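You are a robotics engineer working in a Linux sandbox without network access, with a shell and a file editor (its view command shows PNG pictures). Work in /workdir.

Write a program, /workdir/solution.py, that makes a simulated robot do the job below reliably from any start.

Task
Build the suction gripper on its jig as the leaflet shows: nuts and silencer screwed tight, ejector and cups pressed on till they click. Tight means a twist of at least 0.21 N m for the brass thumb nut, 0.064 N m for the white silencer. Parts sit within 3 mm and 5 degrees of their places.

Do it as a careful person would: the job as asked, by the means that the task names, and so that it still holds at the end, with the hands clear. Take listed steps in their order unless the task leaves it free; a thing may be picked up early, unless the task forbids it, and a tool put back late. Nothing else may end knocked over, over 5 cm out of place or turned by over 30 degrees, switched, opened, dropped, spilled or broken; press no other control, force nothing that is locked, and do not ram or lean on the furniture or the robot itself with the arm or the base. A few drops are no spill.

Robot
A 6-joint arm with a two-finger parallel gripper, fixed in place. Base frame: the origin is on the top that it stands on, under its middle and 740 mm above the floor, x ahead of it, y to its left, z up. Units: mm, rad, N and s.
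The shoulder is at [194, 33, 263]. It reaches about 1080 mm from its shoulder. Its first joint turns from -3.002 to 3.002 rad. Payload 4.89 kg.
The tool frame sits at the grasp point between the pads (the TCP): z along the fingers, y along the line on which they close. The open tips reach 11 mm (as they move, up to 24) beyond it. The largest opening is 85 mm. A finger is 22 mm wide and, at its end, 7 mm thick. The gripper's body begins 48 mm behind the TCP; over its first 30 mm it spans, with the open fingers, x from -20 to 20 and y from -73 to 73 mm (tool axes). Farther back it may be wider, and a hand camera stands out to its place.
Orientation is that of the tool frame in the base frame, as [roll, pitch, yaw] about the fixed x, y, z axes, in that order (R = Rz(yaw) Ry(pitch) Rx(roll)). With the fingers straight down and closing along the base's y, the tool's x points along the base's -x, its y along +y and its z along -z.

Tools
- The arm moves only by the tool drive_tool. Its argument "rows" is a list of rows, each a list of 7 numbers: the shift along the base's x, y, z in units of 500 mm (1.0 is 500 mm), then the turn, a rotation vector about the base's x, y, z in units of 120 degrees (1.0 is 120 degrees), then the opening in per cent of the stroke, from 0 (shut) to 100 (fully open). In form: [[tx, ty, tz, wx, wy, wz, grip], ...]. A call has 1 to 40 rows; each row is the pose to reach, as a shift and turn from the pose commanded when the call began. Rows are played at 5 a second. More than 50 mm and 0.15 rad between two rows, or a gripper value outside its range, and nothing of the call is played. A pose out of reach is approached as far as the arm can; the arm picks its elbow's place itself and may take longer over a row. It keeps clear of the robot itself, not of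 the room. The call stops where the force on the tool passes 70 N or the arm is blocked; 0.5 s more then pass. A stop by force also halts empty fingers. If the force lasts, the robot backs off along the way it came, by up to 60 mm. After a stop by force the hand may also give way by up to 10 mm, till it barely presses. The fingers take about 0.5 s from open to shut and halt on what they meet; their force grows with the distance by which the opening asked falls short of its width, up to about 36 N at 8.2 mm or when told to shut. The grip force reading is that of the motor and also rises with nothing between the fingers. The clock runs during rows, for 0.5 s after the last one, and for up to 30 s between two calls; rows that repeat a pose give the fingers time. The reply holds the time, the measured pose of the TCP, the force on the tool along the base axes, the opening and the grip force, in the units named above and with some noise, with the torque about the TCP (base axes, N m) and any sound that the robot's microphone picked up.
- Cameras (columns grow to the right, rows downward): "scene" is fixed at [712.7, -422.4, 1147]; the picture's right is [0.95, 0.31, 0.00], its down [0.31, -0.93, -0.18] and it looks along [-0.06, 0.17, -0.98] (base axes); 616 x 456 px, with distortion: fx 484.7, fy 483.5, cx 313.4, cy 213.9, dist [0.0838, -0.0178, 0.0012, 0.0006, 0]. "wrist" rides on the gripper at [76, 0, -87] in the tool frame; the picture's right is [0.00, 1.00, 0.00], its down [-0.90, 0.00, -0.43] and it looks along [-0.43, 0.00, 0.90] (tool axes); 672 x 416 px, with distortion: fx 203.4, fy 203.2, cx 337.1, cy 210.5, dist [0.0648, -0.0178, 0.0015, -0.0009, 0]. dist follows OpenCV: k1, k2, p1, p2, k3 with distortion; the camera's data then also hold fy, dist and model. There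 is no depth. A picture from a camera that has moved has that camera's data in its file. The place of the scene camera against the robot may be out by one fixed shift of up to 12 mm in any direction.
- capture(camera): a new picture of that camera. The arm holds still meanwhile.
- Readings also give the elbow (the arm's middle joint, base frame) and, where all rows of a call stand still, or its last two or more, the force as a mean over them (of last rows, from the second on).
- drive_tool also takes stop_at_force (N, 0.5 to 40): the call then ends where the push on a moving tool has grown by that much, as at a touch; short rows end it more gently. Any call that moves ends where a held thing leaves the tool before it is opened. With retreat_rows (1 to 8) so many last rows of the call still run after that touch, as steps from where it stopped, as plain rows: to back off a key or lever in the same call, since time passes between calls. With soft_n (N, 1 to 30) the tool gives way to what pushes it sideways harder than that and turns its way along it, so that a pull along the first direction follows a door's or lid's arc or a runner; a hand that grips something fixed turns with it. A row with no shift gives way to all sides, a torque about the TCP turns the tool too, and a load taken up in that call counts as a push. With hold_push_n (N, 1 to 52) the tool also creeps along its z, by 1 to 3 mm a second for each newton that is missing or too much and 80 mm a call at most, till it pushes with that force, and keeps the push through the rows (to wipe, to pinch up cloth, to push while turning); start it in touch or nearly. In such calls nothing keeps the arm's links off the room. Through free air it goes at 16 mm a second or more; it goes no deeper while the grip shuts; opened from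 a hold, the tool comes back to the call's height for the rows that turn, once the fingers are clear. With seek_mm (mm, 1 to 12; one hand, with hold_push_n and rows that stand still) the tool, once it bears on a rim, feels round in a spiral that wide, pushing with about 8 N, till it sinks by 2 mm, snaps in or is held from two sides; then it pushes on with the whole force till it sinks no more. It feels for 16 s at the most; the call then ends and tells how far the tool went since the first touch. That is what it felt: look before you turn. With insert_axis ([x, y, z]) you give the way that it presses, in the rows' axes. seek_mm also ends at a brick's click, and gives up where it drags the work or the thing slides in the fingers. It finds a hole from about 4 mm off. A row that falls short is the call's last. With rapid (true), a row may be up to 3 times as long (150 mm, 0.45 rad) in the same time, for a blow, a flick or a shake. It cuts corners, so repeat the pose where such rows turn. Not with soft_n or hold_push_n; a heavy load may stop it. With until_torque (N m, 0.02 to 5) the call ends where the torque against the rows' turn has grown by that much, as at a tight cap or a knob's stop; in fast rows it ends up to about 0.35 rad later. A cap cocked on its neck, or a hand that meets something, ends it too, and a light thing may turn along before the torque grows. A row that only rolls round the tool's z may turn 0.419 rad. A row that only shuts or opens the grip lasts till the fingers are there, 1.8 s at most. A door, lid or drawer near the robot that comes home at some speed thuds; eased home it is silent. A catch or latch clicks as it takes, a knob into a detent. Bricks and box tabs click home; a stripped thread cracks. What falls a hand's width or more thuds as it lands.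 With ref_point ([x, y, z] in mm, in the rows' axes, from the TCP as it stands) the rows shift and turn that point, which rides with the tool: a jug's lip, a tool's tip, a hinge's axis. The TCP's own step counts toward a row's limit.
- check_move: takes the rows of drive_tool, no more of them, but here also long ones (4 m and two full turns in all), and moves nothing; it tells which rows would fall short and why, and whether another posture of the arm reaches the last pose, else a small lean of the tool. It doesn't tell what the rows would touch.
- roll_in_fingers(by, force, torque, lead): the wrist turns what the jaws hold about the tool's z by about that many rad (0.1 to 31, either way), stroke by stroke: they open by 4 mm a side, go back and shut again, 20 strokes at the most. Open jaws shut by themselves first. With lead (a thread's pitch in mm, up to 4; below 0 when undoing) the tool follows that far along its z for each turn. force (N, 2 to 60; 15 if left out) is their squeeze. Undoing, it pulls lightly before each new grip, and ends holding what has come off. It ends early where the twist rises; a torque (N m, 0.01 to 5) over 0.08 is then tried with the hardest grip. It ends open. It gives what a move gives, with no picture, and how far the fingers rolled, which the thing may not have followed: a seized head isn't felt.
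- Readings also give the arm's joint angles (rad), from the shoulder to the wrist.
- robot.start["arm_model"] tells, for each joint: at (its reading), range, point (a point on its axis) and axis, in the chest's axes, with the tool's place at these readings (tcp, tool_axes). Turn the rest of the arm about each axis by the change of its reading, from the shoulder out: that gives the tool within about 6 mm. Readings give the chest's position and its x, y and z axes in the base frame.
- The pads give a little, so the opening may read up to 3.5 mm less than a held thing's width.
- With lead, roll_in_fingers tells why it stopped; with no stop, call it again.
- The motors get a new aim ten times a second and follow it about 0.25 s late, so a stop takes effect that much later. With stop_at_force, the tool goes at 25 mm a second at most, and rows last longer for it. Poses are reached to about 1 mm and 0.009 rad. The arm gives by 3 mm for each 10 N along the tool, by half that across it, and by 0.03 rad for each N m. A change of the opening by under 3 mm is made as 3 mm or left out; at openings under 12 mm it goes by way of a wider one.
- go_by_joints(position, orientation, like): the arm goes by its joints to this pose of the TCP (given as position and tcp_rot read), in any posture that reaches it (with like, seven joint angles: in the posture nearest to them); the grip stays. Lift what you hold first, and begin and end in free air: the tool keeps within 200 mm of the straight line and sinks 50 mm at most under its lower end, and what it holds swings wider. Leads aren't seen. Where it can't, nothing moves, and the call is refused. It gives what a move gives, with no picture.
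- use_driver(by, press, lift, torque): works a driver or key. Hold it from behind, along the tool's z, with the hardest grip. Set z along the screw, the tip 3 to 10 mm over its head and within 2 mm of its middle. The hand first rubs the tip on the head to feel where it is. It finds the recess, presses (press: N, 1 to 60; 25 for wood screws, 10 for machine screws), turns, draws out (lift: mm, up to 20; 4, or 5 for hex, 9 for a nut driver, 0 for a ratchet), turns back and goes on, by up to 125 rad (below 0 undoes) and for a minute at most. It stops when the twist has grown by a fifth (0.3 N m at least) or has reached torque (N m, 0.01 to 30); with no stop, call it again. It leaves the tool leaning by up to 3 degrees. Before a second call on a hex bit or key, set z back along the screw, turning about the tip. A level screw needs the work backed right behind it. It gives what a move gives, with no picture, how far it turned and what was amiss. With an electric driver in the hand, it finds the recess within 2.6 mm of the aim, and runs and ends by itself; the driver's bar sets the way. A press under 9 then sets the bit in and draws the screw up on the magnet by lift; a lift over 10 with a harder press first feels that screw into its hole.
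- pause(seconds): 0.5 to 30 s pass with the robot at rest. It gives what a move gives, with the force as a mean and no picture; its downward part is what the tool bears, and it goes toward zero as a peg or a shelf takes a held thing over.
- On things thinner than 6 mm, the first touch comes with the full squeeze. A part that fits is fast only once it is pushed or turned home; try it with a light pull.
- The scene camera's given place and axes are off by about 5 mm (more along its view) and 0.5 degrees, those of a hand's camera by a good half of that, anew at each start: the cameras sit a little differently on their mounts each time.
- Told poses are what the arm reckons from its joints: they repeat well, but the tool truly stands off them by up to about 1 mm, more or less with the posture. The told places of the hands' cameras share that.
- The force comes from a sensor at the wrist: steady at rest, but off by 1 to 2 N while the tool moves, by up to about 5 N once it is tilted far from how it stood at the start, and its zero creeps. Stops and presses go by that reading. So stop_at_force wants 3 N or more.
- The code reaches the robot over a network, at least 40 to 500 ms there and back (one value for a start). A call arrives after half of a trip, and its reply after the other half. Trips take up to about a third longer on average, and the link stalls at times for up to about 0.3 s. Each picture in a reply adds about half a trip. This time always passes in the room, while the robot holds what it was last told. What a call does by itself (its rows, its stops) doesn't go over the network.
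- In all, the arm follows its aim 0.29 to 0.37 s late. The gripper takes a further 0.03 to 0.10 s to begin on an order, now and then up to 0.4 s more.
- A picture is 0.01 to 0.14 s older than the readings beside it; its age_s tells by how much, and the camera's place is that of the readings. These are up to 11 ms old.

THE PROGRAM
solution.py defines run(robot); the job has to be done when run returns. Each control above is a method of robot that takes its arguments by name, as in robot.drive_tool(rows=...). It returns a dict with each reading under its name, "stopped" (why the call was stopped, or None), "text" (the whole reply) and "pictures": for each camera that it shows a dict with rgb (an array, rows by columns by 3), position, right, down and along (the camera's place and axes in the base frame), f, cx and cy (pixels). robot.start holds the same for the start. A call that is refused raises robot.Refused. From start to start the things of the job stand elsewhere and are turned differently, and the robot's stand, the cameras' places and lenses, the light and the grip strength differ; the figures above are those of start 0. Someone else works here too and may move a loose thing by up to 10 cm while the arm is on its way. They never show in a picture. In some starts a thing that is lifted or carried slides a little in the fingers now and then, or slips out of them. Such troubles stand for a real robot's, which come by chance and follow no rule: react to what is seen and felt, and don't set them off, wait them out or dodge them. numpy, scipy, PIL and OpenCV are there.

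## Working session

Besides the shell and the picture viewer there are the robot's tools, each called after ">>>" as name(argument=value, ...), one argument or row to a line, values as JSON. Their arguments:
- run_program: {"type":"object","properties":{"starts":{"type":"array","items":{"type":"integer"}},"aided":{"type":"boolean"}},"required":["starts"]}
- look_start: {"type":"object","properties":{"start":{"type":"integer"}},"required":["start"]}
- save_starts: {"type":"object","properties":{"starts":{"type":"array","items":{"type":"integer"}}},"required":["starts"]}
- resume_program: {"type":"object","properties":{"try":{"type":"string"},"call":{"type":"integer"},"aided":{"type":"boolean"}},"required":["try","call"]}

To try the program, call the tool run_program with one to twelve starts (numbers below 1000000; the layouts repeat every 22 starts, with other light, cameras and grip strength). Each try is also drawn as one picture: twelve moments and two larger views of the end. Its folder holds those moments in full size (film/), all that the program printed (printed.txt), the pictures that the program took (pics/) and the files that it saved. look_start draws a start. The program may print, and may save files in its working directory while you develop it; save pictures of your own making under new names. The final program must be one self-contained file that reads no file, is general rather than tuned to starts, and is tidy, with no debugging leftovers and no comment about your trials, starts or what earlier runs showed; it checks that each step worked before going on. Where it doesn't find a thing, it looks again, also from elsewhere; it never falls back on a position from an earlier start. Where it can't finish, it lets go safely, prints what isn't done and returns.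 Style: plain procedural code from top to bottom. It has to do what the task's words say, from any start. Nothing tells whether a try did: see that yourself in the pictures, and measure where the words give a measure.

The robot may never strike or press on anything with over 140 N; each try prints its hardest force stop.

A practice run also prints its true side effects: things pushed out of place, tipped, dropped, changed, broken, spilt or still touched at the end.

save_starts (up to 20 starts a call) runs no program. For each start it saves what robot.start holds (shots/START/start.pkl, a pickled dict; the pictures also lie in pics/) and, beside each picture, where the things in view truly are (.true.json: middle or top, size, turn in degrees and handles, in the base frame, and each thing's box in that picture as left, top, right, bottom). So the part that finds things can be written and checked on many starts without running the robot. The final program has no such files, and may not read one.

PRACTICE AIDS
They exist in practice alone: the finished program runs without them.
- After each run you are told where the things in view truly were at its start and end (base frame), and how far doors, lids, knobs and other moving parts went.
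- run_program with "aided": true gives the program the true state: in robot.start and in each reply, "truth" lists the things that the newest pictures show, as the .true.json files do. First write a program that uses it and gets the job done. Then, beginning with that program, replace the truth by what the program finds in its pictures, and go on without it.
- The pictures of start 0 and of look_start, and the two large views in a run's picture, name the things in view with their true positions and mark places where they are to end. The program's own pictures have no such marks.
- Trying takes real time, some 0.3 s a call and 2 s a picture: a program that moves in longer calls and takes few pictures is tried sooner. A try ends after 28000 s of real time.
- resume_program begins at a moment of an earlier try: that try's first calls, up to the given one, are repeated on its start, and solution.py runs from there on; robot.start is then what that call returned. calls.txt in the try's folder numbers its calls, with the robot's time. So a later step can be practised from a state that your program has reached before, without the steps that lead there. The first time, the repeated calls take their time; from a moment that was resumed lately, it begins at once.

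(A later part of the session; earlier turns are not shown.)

```bash
cd /workdir && cat src/a_shapes.py src/b_arm.py
```

```text
"""Builds the suction gripper on its jig.

Lengths are in mm and poses are 4x4 matrices. Every part is found by fitting the edges of its shape to
the hand camera's pictures, picked with a grip that is checked against the room, measured again in the
fingers, and then set, pressed or screwed into its place.
"""
from functools import lru_cache
from itertools import product

import cv2
import numpy as np
from scipy.optimize import least_squares
from scipy.spatial.transform import Rotation

UP = np.array([0.0, 0.0, 1.0])
W = {}  # all that is known about the robot and the bench in this run


# ---------------------------------------------------------------- geometry

def unit(v):
    return np.asarray(v, float) / (np.linalg.norm(v, axis=-1, keepdims=True) + 1e-12)


def turn(vector):
    return Rotation.from_rotvec(vector).as_matrix()


def turn_of(matrix):
    return Rotation.from_matrix(matrix).as_rotvec()


def frame(origin=(0, 0, 0), axes=None):
    pose = np.eye(4)
    pose[:3, 3] = origin
    if axes is not None:
        pose[:3, :3] = axes
    return pose


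def flat(x, y, z=0.0, yaw=0.0):
    return frame((x, y, z), turn(yaw * UP))


def inverse(pose):
    return frame(-pose[:3, :3].T @ pose[:3, 3], pose[:3, :3].T)


def apply(pose, points):
    return np.asarray(points, float) @ pose[:3, :3].T + pose[:3, 3]


def shifted(pose, by):
    return frame(pose[:3, 3] + by, pose[:3, :3])


def turned(pose, vector, pivot):
    spin = turn(vector)
    return frame(pivot + spin @ (pose[:3, 3] - pivot), spin @ pose[:3, :3])


def yaw_of(pose):
    return np.arctan2(pose[1, 0], pose[0, 0])


def tilt_of(pose):
    return angle_between(pose[:3, 2], UP)


def heading(yaw):
    return np.array([np.cos(yaw), np.sin(yaw), 0.0])


def angle_between(a, b):
    return float(np.arccos(np.clip(unit(a) @ unit(b), -1, 1)))


def swing(a, b):
    """The shortest turn that takes direction a to direction b."""
    axis = np.cross(a, b)
    if np.linalg.norm(axis) < 1e-9:
        axis = np.cross(a, [0.6, 0.8, 0.0])
    return unit(axis) * angle_between(a, b)


def tool_axes(yaw, lean=0.0):
    """Fingers down, the camera's side toward yaw; a positive lean points the fingers to that side."""
    x = np.cos(lean) * heading(yaw) + np.sin(lean) * UP
    z = np.sin(lean) * heading(yaw) - np.cos(lean) * UP
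    return np.stack([x, np.cross(z, x), z], 1)


# ---------------------------------------------------------------- shapes

def shape(boxes=(), rounds=(), holes=(), lines=(), step=1.0):
    """Boxes are (x, y, low, high, half x, half y), upright cylinders (x, y, low, high, radius).

    Holes (x, y, z, radius) and lines (from, to) only add edges.
    """
    boxes, rounds = np.array(boxes, float).reshape(-1, 6), np.array(rounds, float).reshape(-1, 5)
    lines, circles = list(lines), list(holes)
    for x, y, low, high, hx, hy in boxes:
        corners = [(x - hx, y - hy), (x + hx, y - hy), (x + hx, y + hy), (x - hx, y + hy)]
        for a, b in zip(corners, corners[1:] + corners[:1]):
            lines += [((*a, low), (*b, low)), ((*a, high), (*b, high)), ((*a, low), (*a, high))]
    for x, y, low, high, r in rounds:
        circles += [(x, y, low, r), (x, y, high, r)] if high - low > 1 else [(x, y, (low + high) / 2, r)]
    points, tangents = [np.zeros((0, 3))], [np.zeros((0, 3))]
    for a, b in np.array(lines, float):
        count = max(1, int(np.linalg.norm(b - a) / step))
        points.append(a + (b - a) * ((np.arange(count) + 0.5) / count)[:, None])
        tangents.append(np.tile(unit(b - a), (count, 1)))
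    for x, y, z, r in circles:
        t = np.linspace(0, 2 * np.pi, max(8, int(2 * np.pi * r / step)), endpoint=False)
        points.append(np.stack([x + r * np.cos(t), y + r * np.sin(t), z + 0 * t], 1))
        tangents.append(np.stack([-np.sin(t), np.cos(t), 0 * t], 1))
    low = np.concatenate([np.c_[boxes[:, :2] - boxes[:, 4:], boxes[:, 2]], np.c_[rounds[:, :2] - rounds[:, 4:], rounds[:, 2]]])
    high = np.concatenate([np.c_[boxes[:, :2] + boxes[:, 4:], boxes[:, 3]], np.c_[rounds[:, :2] + rounds[:, 4:], rounds[:, 3]]])
    return {'boxes': boxes, 'rounds': rounds, 'points': np.concatenate(points), 'tangents': np.concatenate(tangents),
            'step': step, 'middle': (low.min(0) + high.max(0)) / 2, 'half': (high.max(0) - low.min(0)) / 2}


BOTH = (-1, 1)
JIG = shape(boxes=[(0, 0, 0, 10, 125, 105)] + [(78 * s, 0, 10, 40, 34, 20) for s in BOTH],
            rounds=[(0, 0, 10, 40, 31.5)] + [(56 * s, 0, 40, 50, 4) for s in BOTH]
            + [(95 * s, 80 * t, 10, 56, 11) for s in BOTH for t in BOTH]
            + [(55 * s, 88 * t, 10, 13, 5) for s in BOTH for t in BOTH])
BOARD = shape(boxes=[(0, 0, 0, 8, 135, 110)],
              rounds=[(x, y, 8, 16, 3) for x in (-105, -35, 35, 105) for y in (0, 70)] + [(35, -70, 8, 16, 9.5)])
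GRIPPER = shape(boxes=[(0, 0, 40, 108, 34, 22)] + [(95 * s, 0, 40, 86, 25, 100) for s in BOTH],
                rounds=[(95 * s, 80 * t, 70, 125, 20) for s in BOTH for t in BOTH], step=2.0)  # the room it takes once built
STAND = shape(boxes=[(0, -30, 0, 100, 143, 178)], rounds=[(60, 0, 100, 330, 76), (-95, -160, 100, 900, 54)], step=20.0)
LEAFLET = shape(boxes=[(0, 2, 0, 303, 210, 2)])  # its frame stands on the lower edge of the face and leans with it
LEAFLET_ROOM = shape(boxes=[(0, 25, 0, 300, 213, 27)], step=20.0)
LEAFLET_FOOT = shape(boxes=[(0, 100, 0, 12, 210, 100)], step=10.0)
LEAFLET_LEAN = frame((0, 0, 2), turn((-0.525, 0, 0)))
SHAPES = {
    'spine': shape(boxes=[(0, 0, 0, 16, 120, 22)] + [(x * s, 0, 16, 21, 2.6, 22) for x in (76.4, 113.6) for s in BOTH],
                   rounds=[(95 * s, 0, 16, 39, 4) for s in BOTH] + [(21 * s, 0, 16, 26, 4) for s in BOTH],
                   holes=[(56 * s, 0, 16, 4.5) for s in BOTH]),
    'rail': shape(boxes=[(0, 0, 0, 14, 100, 15)],
                  rounds=[(80 * s, 0, 14, 35, 4.9) for s in BOTH] + [(80 * s, 0, 35, 45.5, 3.9) for s in BOTH],
                  holes=[(0, 0, 14, 4.7)]),
    'ejector': shape(boxes=[(0, 0, 0, 26, 34, 15)], holes=[(0, 0, 26, 5), (-21, 0, 0, 4.3), (21, 0, 0, 4.3)]),
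    'nut': shape(rounds=[(0, 0, 0, 5, 9), (0, 0, 5, 16, 14.8)], holes=[(0, 0, 16, 4.2), (0, 0, 0, 4.2)]),
    'silencer': shape(rounds=[(0, 0, 0, 8, 4.6), (0, 0, 8, 32.3, 11), (0, 0, 33.7, 34.2, 9.3)]),
    'sleeve': shape(rounds=[(0, 0, 0, 22, 10.5)], holes=[(0, 0, 22, 5.5), (0, 0, 0, 5.5)]),
    'cup': shape(rounds=[(0, 0, 0, 15, 8.7), (0, 0, 15, 15.5, 16.2), (0, 0, 23.5, 24, 16.2), (0, 0, 32.7, 33.2, 20)],
                 holes=[(0, 0, 0, 4)]),
}
ROUND = ('nut', 'silencer', 'sleeve', 'cup')
COUNTS = {'spine': 1, 'rail': 2, 'nut': 2, 'ejector': 1, 'silencer': 1, 'sleeve': 4, 'cup': 4}


def tip_reach(opening):
    """How far the finger tips stand out beyond the tool's point at this opening."""
    return np.sqrt(57.15 ** 2 - (opening / 2 - 6) ** 2) - 32.8


@lru_cache(maxsize=None)
def hand_shape(opening, with_camera=True):
    tip, pad = tip_reach(opening), opening / 2
    boxes = [(0, 0, -80, -48, 20, 40)] + with_camera * [(80, 0, -118, -90, 18, 14), (50, 0, -126, -104, 20, 7)]
    for s in BOTH:
        outer = max(pad + 31, 66)
        boxes += [(0, s * (pad + 3.7), tip - 38, tip, 11, 3.7), (0, s * (pad + 10), tip - 46, tip - 5.5, 8, 3.5),
                  (0, s * (pad + 15), tip - 58, tip - 43, 17, 16), (0, s * (outer + 8) / 2, -98, tip - 58, 19.5, (outer - 8) / 2)]
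    return shape(boxes, [(0, 0, -200, -78, 38)], step=5.0)


def distance(form, points):
    """The signed distance of points, given in the shape's own frame, from the shape."""
    p = points[..., None, :]
    best = np.full(points.shape[:-1], 1e6)
    for rows in (form['boxes'], form['rounds']):
        if len(rows):
            side = p[..., :2] - rows[:, :2]
            side = np.abs(side) - rows[:, 4:] if rows.shape[1] == 6 else np.linalg.norm(side, axis=-1, keepdims=True) - rows[:, 4:]
            out = np.concatenate([side, np.maximum(rows[:, 2] - p[..., 2], p[..., 2] - rows[:, 3])[..., None]], -1)
            best = np.minimum(best, (np.linalg.norm(np.maximum(out, 0), axis=-1) + np.minimum(out.max(-1), 0)).min(-1))
    return best


def hidden(form, points, eye, grow=-0.2):
    """Whether the shape lies between each point and the eye, all in the shape's own frame."""
    p, d = points[:, None, :], (eye - points)[:, None, :] + 1e-7
    hit = np.zeros(len(points), bool)
    for rows in (form['boxes'], form['rounds']):
        if not len(rows):
            continue
        a, b = (rows[:, 2] - grow - p[..., 2]) / d[..., 2], (rows[:, 3] + grow - p[..., 2]) / d[..., 2]
        first, last = np.maximum(np.minimum(a, b), 0), np.minimum(np.maximum(a, b), 1)
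        side, size = p[..., :2] - rows[:, :2], rows[:, 4:] + grow
        if rows.shape[1] == 6:
            a, b = (-size - side) / d[..., :2], (size - side) / d[..., :2]
            enter, leave = np.minimum(a, b).max(-1), np.maximum(a, b).min(-1)
        else:
            dd = (d[..., :2] ** 2).sum(-1)
            near = -(side * d[..., :2]).sum(-1) / dd
            room = near ** 2 - ((side ** 2).sum(-1) - size[:, 0] ** 2) / dd
            half = np.sign(room) * np.sqrt(np.abs(room))
            enter, leave = near - half, near + half
        hit |= (np.maximum(first, enter) < np.minimum(last, leave)).any(1)
    return hit


def outline(form, eye, spacing):
    """Points and tangents of the edges that the eye sees, about one for each spacing, in the shape's frame."""
    points, tangents = [form['points']], [form['tangents']]
    for x, y, low, high, r in form['rounds']:
        side = np.array([eye[0] - x, eye[1] - y])
        far = np.linalg.norm(side)
        if far > 1.5 * r and high - low > 1:
            z = np.arange(low + 0.5, high, form['step'])
            for s in BOTH:
                rim = (x, y) + r * heading(np.arctan2(side[1], side[0]) + s * np.arccos(r / far))[:2]
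                points.append(np.c_[np.tile(rim, (len(z), 1)), z])
                tangents.append(np.tile(UP, (len(z), 1)))
    every = max(1, int(round(spacing / form['step'])))
    points, tangents = np.concatenate(points)[::every], np.concatenate(tangents)[::every]
    seen = ~hidden(form, points, eye)
    return points[seen], tangents[seen]


# ---------------------------------------------------------------- the arm

SHOULDER = np.array([60.0, 0.0, 263.0])  # where the first two axes cross
UPPER, FORE, SIDESTEP, WRIST, HAND = 425.0, 392.0, 134.0, 100.0, 242.0
JOINT_LOW = np.array([-2.9, -0.5, 0.07, -1.1, 0.35, -3.0])
JOINT_HIGH = np.array([2.9, 1.9, 2.78, 4.7, 2.8, 3.0])


class Trouble(Exception):
    """A step did not work out."""


class NoRoom(Trouble):
    """The arm can't get to where a step needs it."""


def joints_for(pose):
    """The six joint angles for a pose of the tool, elbow up, or None where it is out of reach."""
    z = pose[:3, 2]
    wrist = pose[:3, 3] - HAND * z - SHOULDER
    out = np.hypot(wrist[0], wrist[1])
    if out < SIDESTEP + 5:
        return None
    base = np.arctan2(wrist[1], wrist[0]) - np.arcsin(SIDESTEP / out)
    ahead, left = heading(base), heading(base + np.pi / 2)
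    link = unit(np.cross(z, left))
    reach = wrist - WRIST * link - SIDESTEP * left
    bend = (reach @ reach - UPPER ** 2 - FORE ** 2) / (2 * UPPER * FORE)
    if abs(bend) > 1:
        return None
    elbow = np.arccos(bend)
    lift = np.arctan2(reach @ ahead, reach[2]) - np.arctan2(FORE * np.sin(elbow), UPPER + FORE * bend)
    return np.array([base, lift, elbow, lift + elbow - np.arctan2(-link[2], link @ ahead),
                     np.arccos(z @ left), np.arctan2(pose[:3, 1] @ link, -pose[:3, 0] @ link)])


def in_range(q):
    return q is not None and (q >= JOINT_LOW).all() and (q <= JOINT_HIGH).all()


def arm_at(q):
    """The tool's pose at these joint angles, and balls (centres, radii) that cover the arm."""
    ahead, left = heading(q[0]), heading(q[0] + np.pi / 2)
    elbow = SHOULDER + UPPER * (np.sin(q[1]) * ahead + np.cos(q[1]) * UP)
    wrist = elbow + FORE * (np.sin(q[1] + q[2]) * ahead + np.cos(q[1] + q[2]) * UP)
    dip = q[1] + q[2] - q[3]
    link = np.cos(dip) * ahead - np.sin(dip) * UP
    z = np.cos(q[4]) * left + np.sin(q[4]) * np.cross(left, link)
    x = -np.cos(q[5]) * link + np.sin(q[5]) * np.cross(link, z)
    neck = wrist + SIDESTEP * left + WRIST * link
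    rods = [(SHOULDER + 138 * left, elbow + 138 * left, 76, 16), (elbow + 7 * left, elbow + 150 * left, 70, 5),
            (elbow + 7 * left, wrist + 7 * left, 64, 14), (wrist - 15 * left, wrist + 134 * left, 58, 6),
            (neck - 115 * link, neck, 56, 5), (neck - 20 * z, neck + 60 * z, 52, 3)]
    centres = np.concatenate([np.linspace(a, b, count) for a, b, _, count in rods])
    radii = np.concatenate([np.full(count, r) for _, _, r, count in rods])
    return frame(neck + HAND * z, np.stack([x, np.cross(z, x), z], 1)), centres, radii


def fixtures():
    return [(form, W[name]) for name, form in (('jig', JIG), ('board', BOARD)) if name in W]


def scenery(but=None):
    """The jig, the board and the parts on the bench, as (shape, pose) pairs."""
    return fixtures() + [(SHAPES[t['kind']], t['pose']) for t in W['things'] if t is not but and t is not W['held']]


def room(but=None):
    leaflet = [(LEAFLET_ROOM, W['leaflet'] @ LEAFLET_LEAN), (LEAFLET_FOOT, W['leaflet'])] if 'leaflet' in W else []
    return scenery(but) + leaflet + [(STAND, np.eye(4))]


def gap(points, others, radii=0.0, enough=25.0):
    """The least distance, up to enough, of balls at these points from the (shape, pose) pairs."""
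    radii, best = np.broadcast_to(radii, len(points)), enough
    for form, pose in others:
        local = (points - pose[:3, 3]) @ pose[:3, :3]
        near = (np.abs(local - form['middle']) - form['half']).max(1) - radii < best
        if near.any():
            best = min(best, (distance(form, local[near]) - radii[near]).min())
    return best


def arm_gap(pose, others):
    """The room that the arm's links have at this pose of the tool; very little where it is out of reach."""
    q = joints_for(pose)
    if not in_range(q):
        return -1000.0
    _, centres, radii = arm_at(q)
    return min(gap(centres, [other for other in others if other[0] is not STAND], radii, 40.0),
               gap(centres[21:], [(STAND, np.eye(4))], 44.0, 40.0), (centres[:, 2] - radii).min())


def hand_points(opening):
    """Points on the hand and on what it holds, in the tool's frame."""
    points = hand_shape(opening)['points']
    if W['held'] is not None:
        points = np.concatenate([points, apply(W['in_hand'], SHAPES[W['held']['kind']]['points'][::4])])
    return points


def cheapest(options, extra):
    """Of the (cost, choice) pairs, the choice with the least cost plus extra(choice); None if all are endless."""
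    best = np.inf, None
    for cost, choice in sorted(options, key=lambda option: option[0]):
        if cost >= best[0]:
            break
        best = min(best, (cost + extra(choice), choice), key=lambda option: option[0])
    return best[1]


# ---------------------------------------------------------------- moving

def note_reply(reply):
    W['reply'] = reply
    W['tool'] = frame(reply['position'], Rotation.from_euler('xyz', reply['tcp_rot']).as_matrix())
    W['opening'] = float(np.clip(reply['grip_width'], 0, 85))
    W['heard'] += str(reply.get('heard', ''))
    return reply


def holding():
    return W['opening'] > 8 and W['reply']['finger_force'] > 3


def drive(poses, **options):
    """Plays the poses as rows and tells why they were cut short, if they were. W['aim'] is the pose last told."""
    while poses:
        rows = []
        for pose in poses[:40]:
            spin = turn_of(pose[:3, :3] @ W['aim'][:3, :3].T)
            if np.linalg.norm(spin) > 2.6:
                break
            rows.append([*(pose[:3, 3] - W['aim'][:3, 3]) / 500, *spin / np.radians(120), np.clip(W['grip'] / 0.85, 0, 100)])
        last, poses = poses[len(rows) - 1], poses[len(rows):]
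        reply = note_reply(W['robot'].drive_tool(rows=np.array(rows).tolist(), **options))
        stopped = reply['stopped'] or ('out of reach' in reply['text'] and 'out of reach') or None
        off = inverse(last) @ W['tool']
        astray = np.abs(off[:3, 3]).max() > 1.5 or np.abs(turn_of(off[:3, :3])).max() > 0.014
        W['aim'] = W['tool'] if stopped or (astray and np.linalg.norm(reply['force']) < 3) else last
        if W['held'] is not None and not holding():
            raise Trouble(f"the {W['held']['kind']} has left the fingers")
        if stopped:
            return stopped
    return None


def straight(start, end, step=45.0):
    shift, spin = end[:3, 3] - start[:3, 3], turn_of(end[:3, :3] @ start[:3, :3].T)
    count = int(np.ceil(max(np.linalg.norm(shift) / step, np.linalg.norm(spin) / 0.13, 1)))
    return [frame(start[:3, 3] + shift * k / count, turn(spin * k / count) @ start[:3, :3]) for k in range(1, count + 1)]


def move(goal, step=45.0, **options):
    return drive(straight(W['aim'], goal, step), **options)


def lift(by, step=20.0, **options):
    return move(shifted(W['aim'], by * UP), step, **options)


def set_grip(opening):
    W['grip'] = opening
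    if drive([W['aim']] * 3):
        drive([W['aim']] * 4)


def settle(goal):
    """Goes to a pose nearby and trims off what the motors' coarse steps leave."""
    move(goal)
    for _ in range(3):
        off, spin = goal[:3, 3] - W['tool'][:3, 3], turn_of(goal[:3, :3] @ W['tool'][:3, :3].T)
        if np.linalg.norm(off[:2]) < 0.55 and abs(off[2]) < 1 and np.abs(spin).max() < 0.0065:
            break
        move(shifted(turned(W['aim'], 0.7 * spin, W['aim'][:3, 3]), 0.7 * off))


def swept(start, end):
    """Rows from one pose to another with all joints turning evenly."""
    a, b = joints_for(start), joints_for(end)
    fine = [arm_at(q)[0] for q in np.linspace(a, b, 3 + int(np.abs(b - a).max() / 0.015))]
    rows = [start]
    for last, pose in zip(fine, fine[1:]):
        step = inverse(rows[-1]) @ pose
        if np.linalg.norm(step[:3, 3]) > 47 or np.trace(step[:3, :3]) < 1 + 2 * np.cos(0.14):
            rows.append(last)
    return rows[1:] + [end]


def raised(pose, height, radius=0):
    """The pose lifted to that height and pushed out to that radius at least, or as near to this as the arm gets."""
    outward = (pose[:3, 3] - SHOULDER) * (1, 1, 0)
    high = shifted(pose, max(0, height - pose[2, 3]) * UP + max(0, radius - np.linalg.norm(outward)) * unit(outward))
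    for by in (0, -15, 15, -30, 30, -60, 60, -100, 100, -150):
        if in_range(joints_for(shifted(high, by * unit(outward)))):
            return shifted(high, by * unit(outward))
    return pose


def route(start, goal, opening):
    """Rows that lead clear of everything known: up, across and down, as low as that can be done."""
    points, others, best = hand_points(opening), room(), (-np.inf, None)
    if joints_for(start) is None or joints_for(goal) is None:
        return straight(start, goal) if np.linalg.norm(start[:3, 3] - goal[:3, 3]) < 30 else None

    def space(pose):
        hand, reach = apply(pose, points), arm_gap(pose, others)
        return min(gap(hand, others, enough=12.0), hand[:, 2].min() - 38, 12.0 if reach == -1000 else reach + 4)

    ends = [(pose[:3, 3], 12 - space(pose)) for pose in (start, goal)]
    for radius, height in product((0, 400), (0, 100, 130, 160, 200, 260, 330, 400)):
        a, b = raised(start, height, radius), raised(goal, height, radius)
        rows, least = straight(start, a) + swept(a, b) + straight(b, goal), 12.0
        for pose in (p for one, two in zip([start] + rows, rows) for p in straight(one, two, 25.0)):
            excused = max(0, *(lack - 0.15 * np.linalg.norm(pose[:3, 3] - end) for end, lack in ends))
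            least = min(least, space(pose) + excused)
            if least < best[0]:
                break
        if least > best[0] + 1:
            best = least, rows
        if least >= 11:
            break
    return best[1] if best[0] > 2 else None


def travel(goal, opening=None):
    """Takes the tool to a pose in free air; empty fingers go to the given opening on the way."""
    rows = route(W['aim'], goal, max(W['opening'], opening or 0))
    if rows is None:
        raise NoRoom('there is no clear way for the arm')
    if opening is not None and W['held'] is None:
        W['grip'] = opening
    stopped = drive(rows)
    if stopped and np.linalg.norm(W['tool'][:3, 3] - goal[:3, 3]) > 4:
        raise (NoRoom if 'blocked' in stopped else Trouble)('the arm was stopped on its way: ' + stopped)
    if W['aim'] is not rows[-1]:
        move(goal)


def look():
    """A picture from the hand camera, once the arm is at rest."""
    drive([W['aim']])
    return make_view(W['robot'].capture(camera='wrist')['pictures']['wrist'], W['tool'], W['opening'])


def look_at(point, distance, earlier=()):
    """A picture of the point from about that far off, from another side than the earlier views."""
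    others, here, options = room(), joints_for(W['aim']), []
    for farther, lean, yaw in product((1, 1.35, 1.8), (0, -0.3, 0.3, -0.6, 0.6), np.arange(24) * np.pi / 12):
        axes = tool_axes(yaw, lean)
        sight = axes @ W['mount'][:3, 2]
        tool = frame(point - farther * distance * sight - axes @ W['mount'][:3, 3], axes)
        q = joints_for(tool)
        if in_range(q):
            alike = sum(max(0, 0.65 - angle_between(sight, point - camera(view)[:3, 3])) for view in earlier)
            effort = np.abs(q - here) @ (1, 1, 1, 0.5, 0.5, 0.3) if here is not None else 0
            options.append((effort + 3 * abs(lean) + 8 * alike + 8 * (farther - 1), tool))

    def hindrance(tool):
        eye, mark = (tool @ W['mount'])[:3, 3], np.r_[point[:2], max(point[2], 12)]
        blind = any(hidden(form, apply(inverse(pose), [mark]), apply(inverse(pose), eye))[0]
                    for form, pose in others if gap(mark[None], [(form, pose)]) > 8)
        clear = arm_gap(tool, others) > 12 and gap(apply(tool, hand_points(85)), others) > 15
        return 6 * blind if clear and route(W['aim'], tool, 85) else np.inf

    tool = cheapest(options, hindrance)
    if tool is None:
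        raise NoRoom('there is no place to look from')
    travel(tool, 85)
    return look()
```

```bash
cd /workdir && cat src/c_fit.py src/d_find.py
```

```text
# ---------------------------------------------------------------- pictures and edge fitting

def make_view(picture, tool=None, opening=85.0):
    """A picture with its camera; with the tool's pose given, it is one of the hand camera."""
    axes = np.stack([picture['right'], picture['down'], picture['along']], 1)
    rgb = np.asarray(picture['rgb'], np.float32)
    return {'image': cv2.GaussianBlur(rgb, (0, 0), 0.7), 'told': frame(picture['position'], turn(turn_of(axes))),
            'focal': np.array([picture['f'], picture.get('fy', picture['f'])]),
            'centre': np.array([picture['cx'], picture['cy']]), 'dist': np.array(picture.get('dist', np.zeros(5)), float),
            'tool': tool, 'hand': None if tool is None else hand_shape(opening, False)}


def camera(view):
    return view['told'] if view['tool'] is None else view['told'] @ W['eye']


def project(view, points):
    c = apply(inverse(camera(view)), points)
    xy = np.clip(c[..., :2] / np.maximum(c[..., 2:], 1e-3), -2.0, 2.0)
    x, y = xy[..., 0], xy[..., 1]
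    k1, k2, p1, p2, k3 = view['dist']
    r = np.minimum(x * x + y * y, 3.6)
    gain = 1 + r * (k1 + r * (k2 + r * k3))
    pixels = np.stack([x * gain + 2 * p1 * x * y + p2 * (r + 2 * x * x), y * gain + p1 * (r + 2 * y * y) + 2 * p2 * x * y], -1)
    return np.where((c[..., 2:] > 20) & (r[..., None] < 3.6), pixels * view['focal'] + view['centre'], -99.0)


def rays(view, pixels):
    bent = (np.asarray(pixels, float) - view['centre']) / view['focal']
    k1, k2, p1, p2, k3 = view['dist']
    x, y = bent[..., 0], bent[..., 1]
    for _ in range(8):
        r = np.minimum(x * x + y * y, 3.6)
        gain = 1 + r * (k1 + r * (k2 + r * k3))
        x, y = ((bent[..., 0] - 2 * p1 * x * y - p2 * (r + 2 * x * x)) / gain,
                (bent[..., 1] - p1 * (r + 2 * y * y) - 2 * p2 * x * y) / gain)
    return unit(np.stack([x, y, np.ones_like(x)], -1) @ camera(view)[:3, :3].T)


def at_height(view, pixels, z):
    eye, d = camera(view)[:3, 3], rays(view, pixels)
    return eye + d * ((z - eye[2]) / np.minimum(d[..., 2:], -1e-3))


def in_picture(view, pixels, margin=3):
    rows, columns = view['image'].shape[:2]
    return (pixels >= margin).all(-1) & (pixels < (columns - 1 - margin, rows - 1 - margin)).all(-1)


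def covered(view, points, others=()):
    """Whether the hand or one of the other (shape, pose) pairs hides each point."""
    eye = camera(view)[:3, 3]
    out = np.zeros(len(points), bool)
    for form, pose in list(others) + ([] if view['tool'] is None else [(view['hand'], view['tool'])]):
        back = inverse(pose)
        out |= hidden(form, apply(back, points), apply(back, eye), 0.8 if form is view['hand'] else -0.5)
    return out


def seen_edges(form, pose, view, others=(), pixels_apart=2.0):
    """The shape's visible edge points: in the base frame, in the picture, and their normals there."""
    eye = apply(inverse(pose), camera(view)[:3, 3])
    spacing = pixels_apart * np.linalg.norm(eye - form['middle']) / view['focal'][0]
    points, tangents = outline(form, eye, spacing)
    ahead, points = apply(pose, points + 0.2 * tangents), apply(pose, points)
    pixels = project(view, points)
    along = unit(project(view, ahead) - pixels)
    keep = in_picture(view, pixels) & ~covered(view, points, others)
    return points[keep], pixels[keep], np.stack([-along[keep, 1], along[keep, 0]], 1)


def sample(image, pixels):
    maps = np.ascontiguousarray(pixels, np.float32)
    return cv2.remap(image, maps, None, cv2.INTER_LINEAR, borderMode=cv2.BORDER_REPLICATE)


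def find_edges(view, pixels, normals, spread):
    """For each point the offset along its normal to the likeliest edge, and that edge's strength from 0 to 1."""
    offsets = np.arange(-np.ceil(2 * spread) - 1.5, np.ceil(2 * spread) + 1.6, 0.5)
    line = pixels[:, None] + offsets[:, None] * normals[:, None]
    aside = np.stack([-normals[:, 1], normals[:, 0]], 1)[:, None]
    colour = sum(sample(view['image'], line + k * aside) for k in (-1, 0, 1)) / 3
    slope = np.linalg.norm(colour[:, 2:] - colour[:, :-2], axis=2)
    left, mid, right = slope[:, :-2], slope[:, 1:-1], slope[:, 2:]
    strength = np.where((mid >= left) & (mid > right), mid ** 2 / (mid ** 2 + 6.0 ** 2), 0)
    best = np.argmax(strength * (1 + 0.1 * np.log1p(mid)) * np.exp(-0.5 * (offsets[2:-2] / (spread + 0.5)) ** 2), 1)
    pick = np.arange(len(pixels)), best
    fine = 0.25 * (left[pick] - right[pick]) / np.minimum(left[pick] - 2 * mid[pick] + right[pick], -1e-6)
    return offsets[2:-2][best] + np.clip(fine, -0.3, 0.3), strength[pick]


def edge_terms(form, pose, view, others, spread):
    """Edge points, their pixel offsets, weights, and how many pixels each moves for a mm along each base axis."""
    points, pixels, normals = seen_edges(form, pose, view, others)
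    if not len(points):
        return points, np.zeros(0), np.zeros(0), points
    offset, strength = find_edges(view, pixels, normals, spread)
    rate = np.stack([((project(view, points + 0.1 * e) - pixels) * normals).sum(1) / 0.1 for e in np.eye(3)], 1)
    return points, offset, strength / (1 + (offset / spread) ** 2) ** 2, np.clip(rate, -10, 10)


LYING = (50, 50, 0.3, 0.002, 0.002, 1)  # how freely a fit may shift and turn a thing: along, then about x, y, z
STANDING = (50, 50, 0.3, 0.002, 0.002, 0.002)
LOOSE = (30, 30, 30, 0.6, 0.6, 0.6)
COARSE, FINE = (4, 4, 3, 2, 2, 1.3, 1, 0.8, 0.8), (2, 1.5, 1, 0.8, 0.8)


def fit(form, pose, views, freedom, others=(), spreads=COARSE, axes=np.eye(3)):
    """Draws the shape's edges onto those of the pictures. Gives the pose and the share of edges that match."""
    total, share = np.zeros(6), 0.0
    for spread in spreads:
        pivot = apply(pose, form['middle'])
        points, offset, weight, rate = map(np.concatenate, zip(*[edge_terms(form, pose, v, others, spread) for v in views]))
        if len(points) < 10:
            return pose, 0.0
        share = float(weight.mean())
        rows = np.c_[rate @ axes, np.cross(points - pivot, rate) @ axes]
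        weight = weight / max(spread, 1.0) ** 2
        stiff = 1 / np.square(freedom)
        step = np.linalg.solve(rows.T @ (rows * weight[:, None]) + np.diag(stiff), rows.T @ (weight * offset) - stiff * total)
        total += step
        pose = shifted(turned(pose, axes @ step[3:], pivot), axes @ step[:3])
    return pose, share
# ---------------------------------------------------------------- colours

def ramp(values, none, full):
    return np.clip((values - none) / (full - none), 0, 1)


def filled(layer):
    outlines, _ = cv2.findContours(np.uint8(layer > 0.5), cv2.RETR_EXTERNAL, cv2.CHAIN_APPROX_SIMPLE)
    return np.maximum(layer, cv2.drawContours(np.zeros_like(layer), outlines, -1, 1, cv2.FILLED))


def layers(view):
    """Per pixel: lightness and warmth against the bench's tone, and how well the colour suits each thing."""
    if view.get('tone') is not W['tone']:
        red, green, blue = np.moveaxis(np.log(view['image'] + 10) - W['tone'], 2, 0).astype(np.float32)
        light, warm, yellow = (red + green + blue) / 3, red - blue, green - (red + blue) / 2
        grey = ramp(warm, -0.04, -0.11) * ramp(warm, -0.42, -0.32)
        glare = ramp(view['image'].max(2), 240, 250) * ramp(light, 0.12, 0.22) * ramp(abs(yellow), 0.1, 0.06)
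        gold = ramp(yellow, 0.07, 0.14)
        gold = filled(np.maximum(gold, glare * cv2.dilate(gold, np.ones((31, 31)))))
        view['tone'], view['layers'] = W['tone'], {
            'light': light, 'jig': ramp(warm, -0.05, -0.45) * ramp(warm, -1.0, -0.75), 'nut': gold, 'sleeve': gold, 'cup': ramp(warm, -0.65, -0.9),
            'bench': ramp(abs(warm), 0.1, 0.06) * ramp(abs(yellow), 0.05, 0.03) * ramp(light, -0.8, -0.55),
            'board': ramp(warm, 0.15, 0.28) * ramp(abs(yellow - 0.03), 0.1, 0.06),
            'ejector': ramp(yellow, -0.05, -0.14) * ramp(warm, 0.05, 0.25),
            'rail': np.maximum(grey * ramp(light, -0.1, -0.35), ramp(light, -0.75, -1.05) * ramp(abs(warm), 0.45, 0.3)),
            'spine': np.maximum(grey * ramp(light, -0.8, -0.45), glare),
            'silencer': np.maximum(grey * ramp(light, -0.45, -0.1), glare)}
    return view['layers']


def note_bench_tone(views):
    ring = apply(W['jig'], [(x, y * s, 0) for x in range(-140, 141, 10) for y in (120, 135, 150) for s in BOTH])
    tones = [sample(v['image'], project(v, ring)[None])[0][in_picture(v, project(v, ring)) & ~covered(v, ring)] for v in views]
    W['tone'] = np.log(np.median(np.concatenate(tones), 0) + 10)


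def clear_sight(view, others, height=11.0):
    """1 for the pixels that see down to that height, 0 where the hand or one of these stands in the way."""
    rows, columns = view['image'].shape[:2]
    pixels = np.stack(np.meshgrid(np.arange(1.5, columns, 4), np.arange(1.5, rows, 4)), -1)
    blind = covered(view, at_height(view, pixels.reshape(-1, 2), height), others).reshape(pixels.shape[:2])
    return cv2.erode(cv2.resize(1 - np.float32(blind), (columns, rows)).round(), np.ones((5, 5)))


# ---------------------------------------------------------------- finding the jig, the board and the leaflet

def top_marks(form, values, step):
    """Points on the shape's top and on the bench around it, each with the value that goes with its height."""
    x, y = [np.arange(step / 2 - reach, reach, step) for reach in step * np.ceil((form['half'][:2] + 20) / step)]
    points = np.stack(np.broadcast_arrays(x[:, None], y, 0.0), -1).reshape(-1, 3)
    expected = np.zeros(len(points))
    for height, value in values:
        inside = distance(form, points * (1, 1, 0) + (height - 0.5) * UP) < 0
        points[inside, 2], expected[inside] = height, value
    return points, expected


def jig_marks(step):
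    return (*top_marks(JIG, ((10, 1.0), (40, 0.45), (56, 0.25)), step), 'jig')


def leaflet_marks():
    """Points on the lowest row of the leaflet's pictures and on the bench before it, with their lightness."""
    x, z = [a.ravel() for a in np.meshgrid(np.arange(-204.0, 205, 12), np.arange(-30.0, 100, 12))]
    dark = (z > 17) & (z < 84) & (abs(x - 99) < 40) | (np.hypot((x + 100) / 40, (z - 46) / 24) < 1)
    return np.where(z[:, None] > 0, apply(LEAFLET_LEAN, np.c_[x, 0 * x, z]), np.c_[x, z, 0 * x]), np.where(dark, -1.0, 0.1 * (z > 0)), 'light'


def likeness(view, marks, places, blur):
    """How well the picture correlates with the marks (points, values, layer) at each place (x, y, yaw)."""
    points, expected, layer = marks
    image, scores = cv2.GaussianBlur(layers(view)[layer], (0, 0), blur), []
    sight = cv2.GaussianBlur(clear_sight(view, ()), (0, 0), blur) ** 4
    for chunk in np.array_split(places, 1 + len(places) // 500):
        spun = (points[:, 0] + 1j * points[:, 1]) * np.exp(1j * chunk[:, 2:]) + chunk[:, :1] + 1j * chunk[:, 1:2]
        pixels = project(view, np.stack(np.broadcast_arrays(spun.real, spun.imag, points[:, 2]), -1))
        seen = in_picture(view, pixels) * sample(sight, pixels) + 1e-6
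        a, b = [c - (seen * c).sum(1, keepdims=True) / seen.sum(1, keepdims=True) for c in (sample(image, pixels), expected)]
        spread = ((seen * a * a).mean(1) + 0.1 * expected.var()) * expected.var()
        scores.append((seen * a * b).mean(1) / np.sqrt(spread))
    return np.concatenate(scores)


def search(views, marks, around, reach, step):
    """The best pose for the marks and its score, within reach (x, y, yaw) of a pose, coarse to fine."""
    best, score = around, 0.0
    for _ in range(3):
        grid = np.stack(np.meshgrid(*[np.arange(-r, r + s / 2, s) for r, s in zip(reach, step)]), -1).reshape(-1, 3)
        places = np.c_[apply(best, grid * (1, 1, 0))[:, :2], yaw_of(best) + grid[:, 2]]
        blurs = [max(0.4 * step[0], 4.0) * v['focal'][0] / np.linalg.norm(camera(v)[:3, 3] - best[:3, 3]) for v in views]
        scores = np.array([likeness(v, marks, places, blur) for v, blur in zip(views, blurs)])
        pick = np.argmax((np.maximum(scores, 0) ** 2).sum(0))
        best, score = flat(places[pick, 0], places[pick, 1], 0, places[pick, 2]), scores[:, pick].max()
        reach, step = np.multiply(step, 4 / 3), np.divide(step, 3)
    return best, score


def find_jig(views):
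    return search(views, jig_marks(26), flat(550, 0), (550, 800, np.pi / 2), (25, 25, 0.3))


def find_board(views):
    """The board lies beside one short side of the jig."""
    marks = (*top_marks(BOARD, ((8, 1.0),), 20), 'board')
    return max((search(views, marks, W['jig'] @ flat(0, 0, 0, yaw) @ flat(340, 0), (100, 160, 0.3), (20, 20, 0.15))
                for yaw in (0, np.pi)), key=lambda found: found[1])


def find_leaflet(views):
    """The leaflet stands behind one long side of the jig and faces it."""
    return max((search(views, leaflet_marks(), W['jig'] @ flat(0, 0, 0, yaw) @ flat(0, 220), (240, 105, 0.3), (15, 15, 0.1))
                for yaw in (0, np.pi)), key=lambda found: found[1])


def calibrate(views):
    """Finds the jig's pose and, with it, how the hand camera truly sits on its mount. Says whether the views agree."""
    jig, sightings = W['jig'], []
    for view in views:
        pose, share = fit(JIG, jig, [view], (10, 10, 10, 0.03, 0.03, 0.1))
        if share < 0.55 and len(seen_edges(JIG, jig, view)[0]) > 150:
            pose, _ = search([view], jig_marks(10), jig, (32, 32, 0.12), (8, 8, 0.06))
            pose, share = fit(JIG, pose, [view], (10, 10, 10, 0.03, 0.03, 0.1), spreads=(8, 8, 6, 5) + COARSE + FINE)
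        points, pixels, _ = seen_edges(JIG, pose, view, pixels_apart=8)
        if share > 0.5 and len(points) > 35:
            sightings.append((view, apply(inverse(pose), points), pixels))

    def misfit(x):
        W['jig'], W['eye'] = jig @ flat(x[0], x[1], 0, x[2] / 100), frame(x[3:6], turn(x[6:] / 100))
        return np.concatenate([(project(v, apply(W['jig'], p)) - u).ravel() for v, p, u in sightings] + [x[3:6] / 3, x[6:]])

    rest = misfit(least_squares(misfit, np.zeros(9), loss='soft_l1').x)
    return len(sightings) > 2 and np.abs(rest).mean() < 0.5
```

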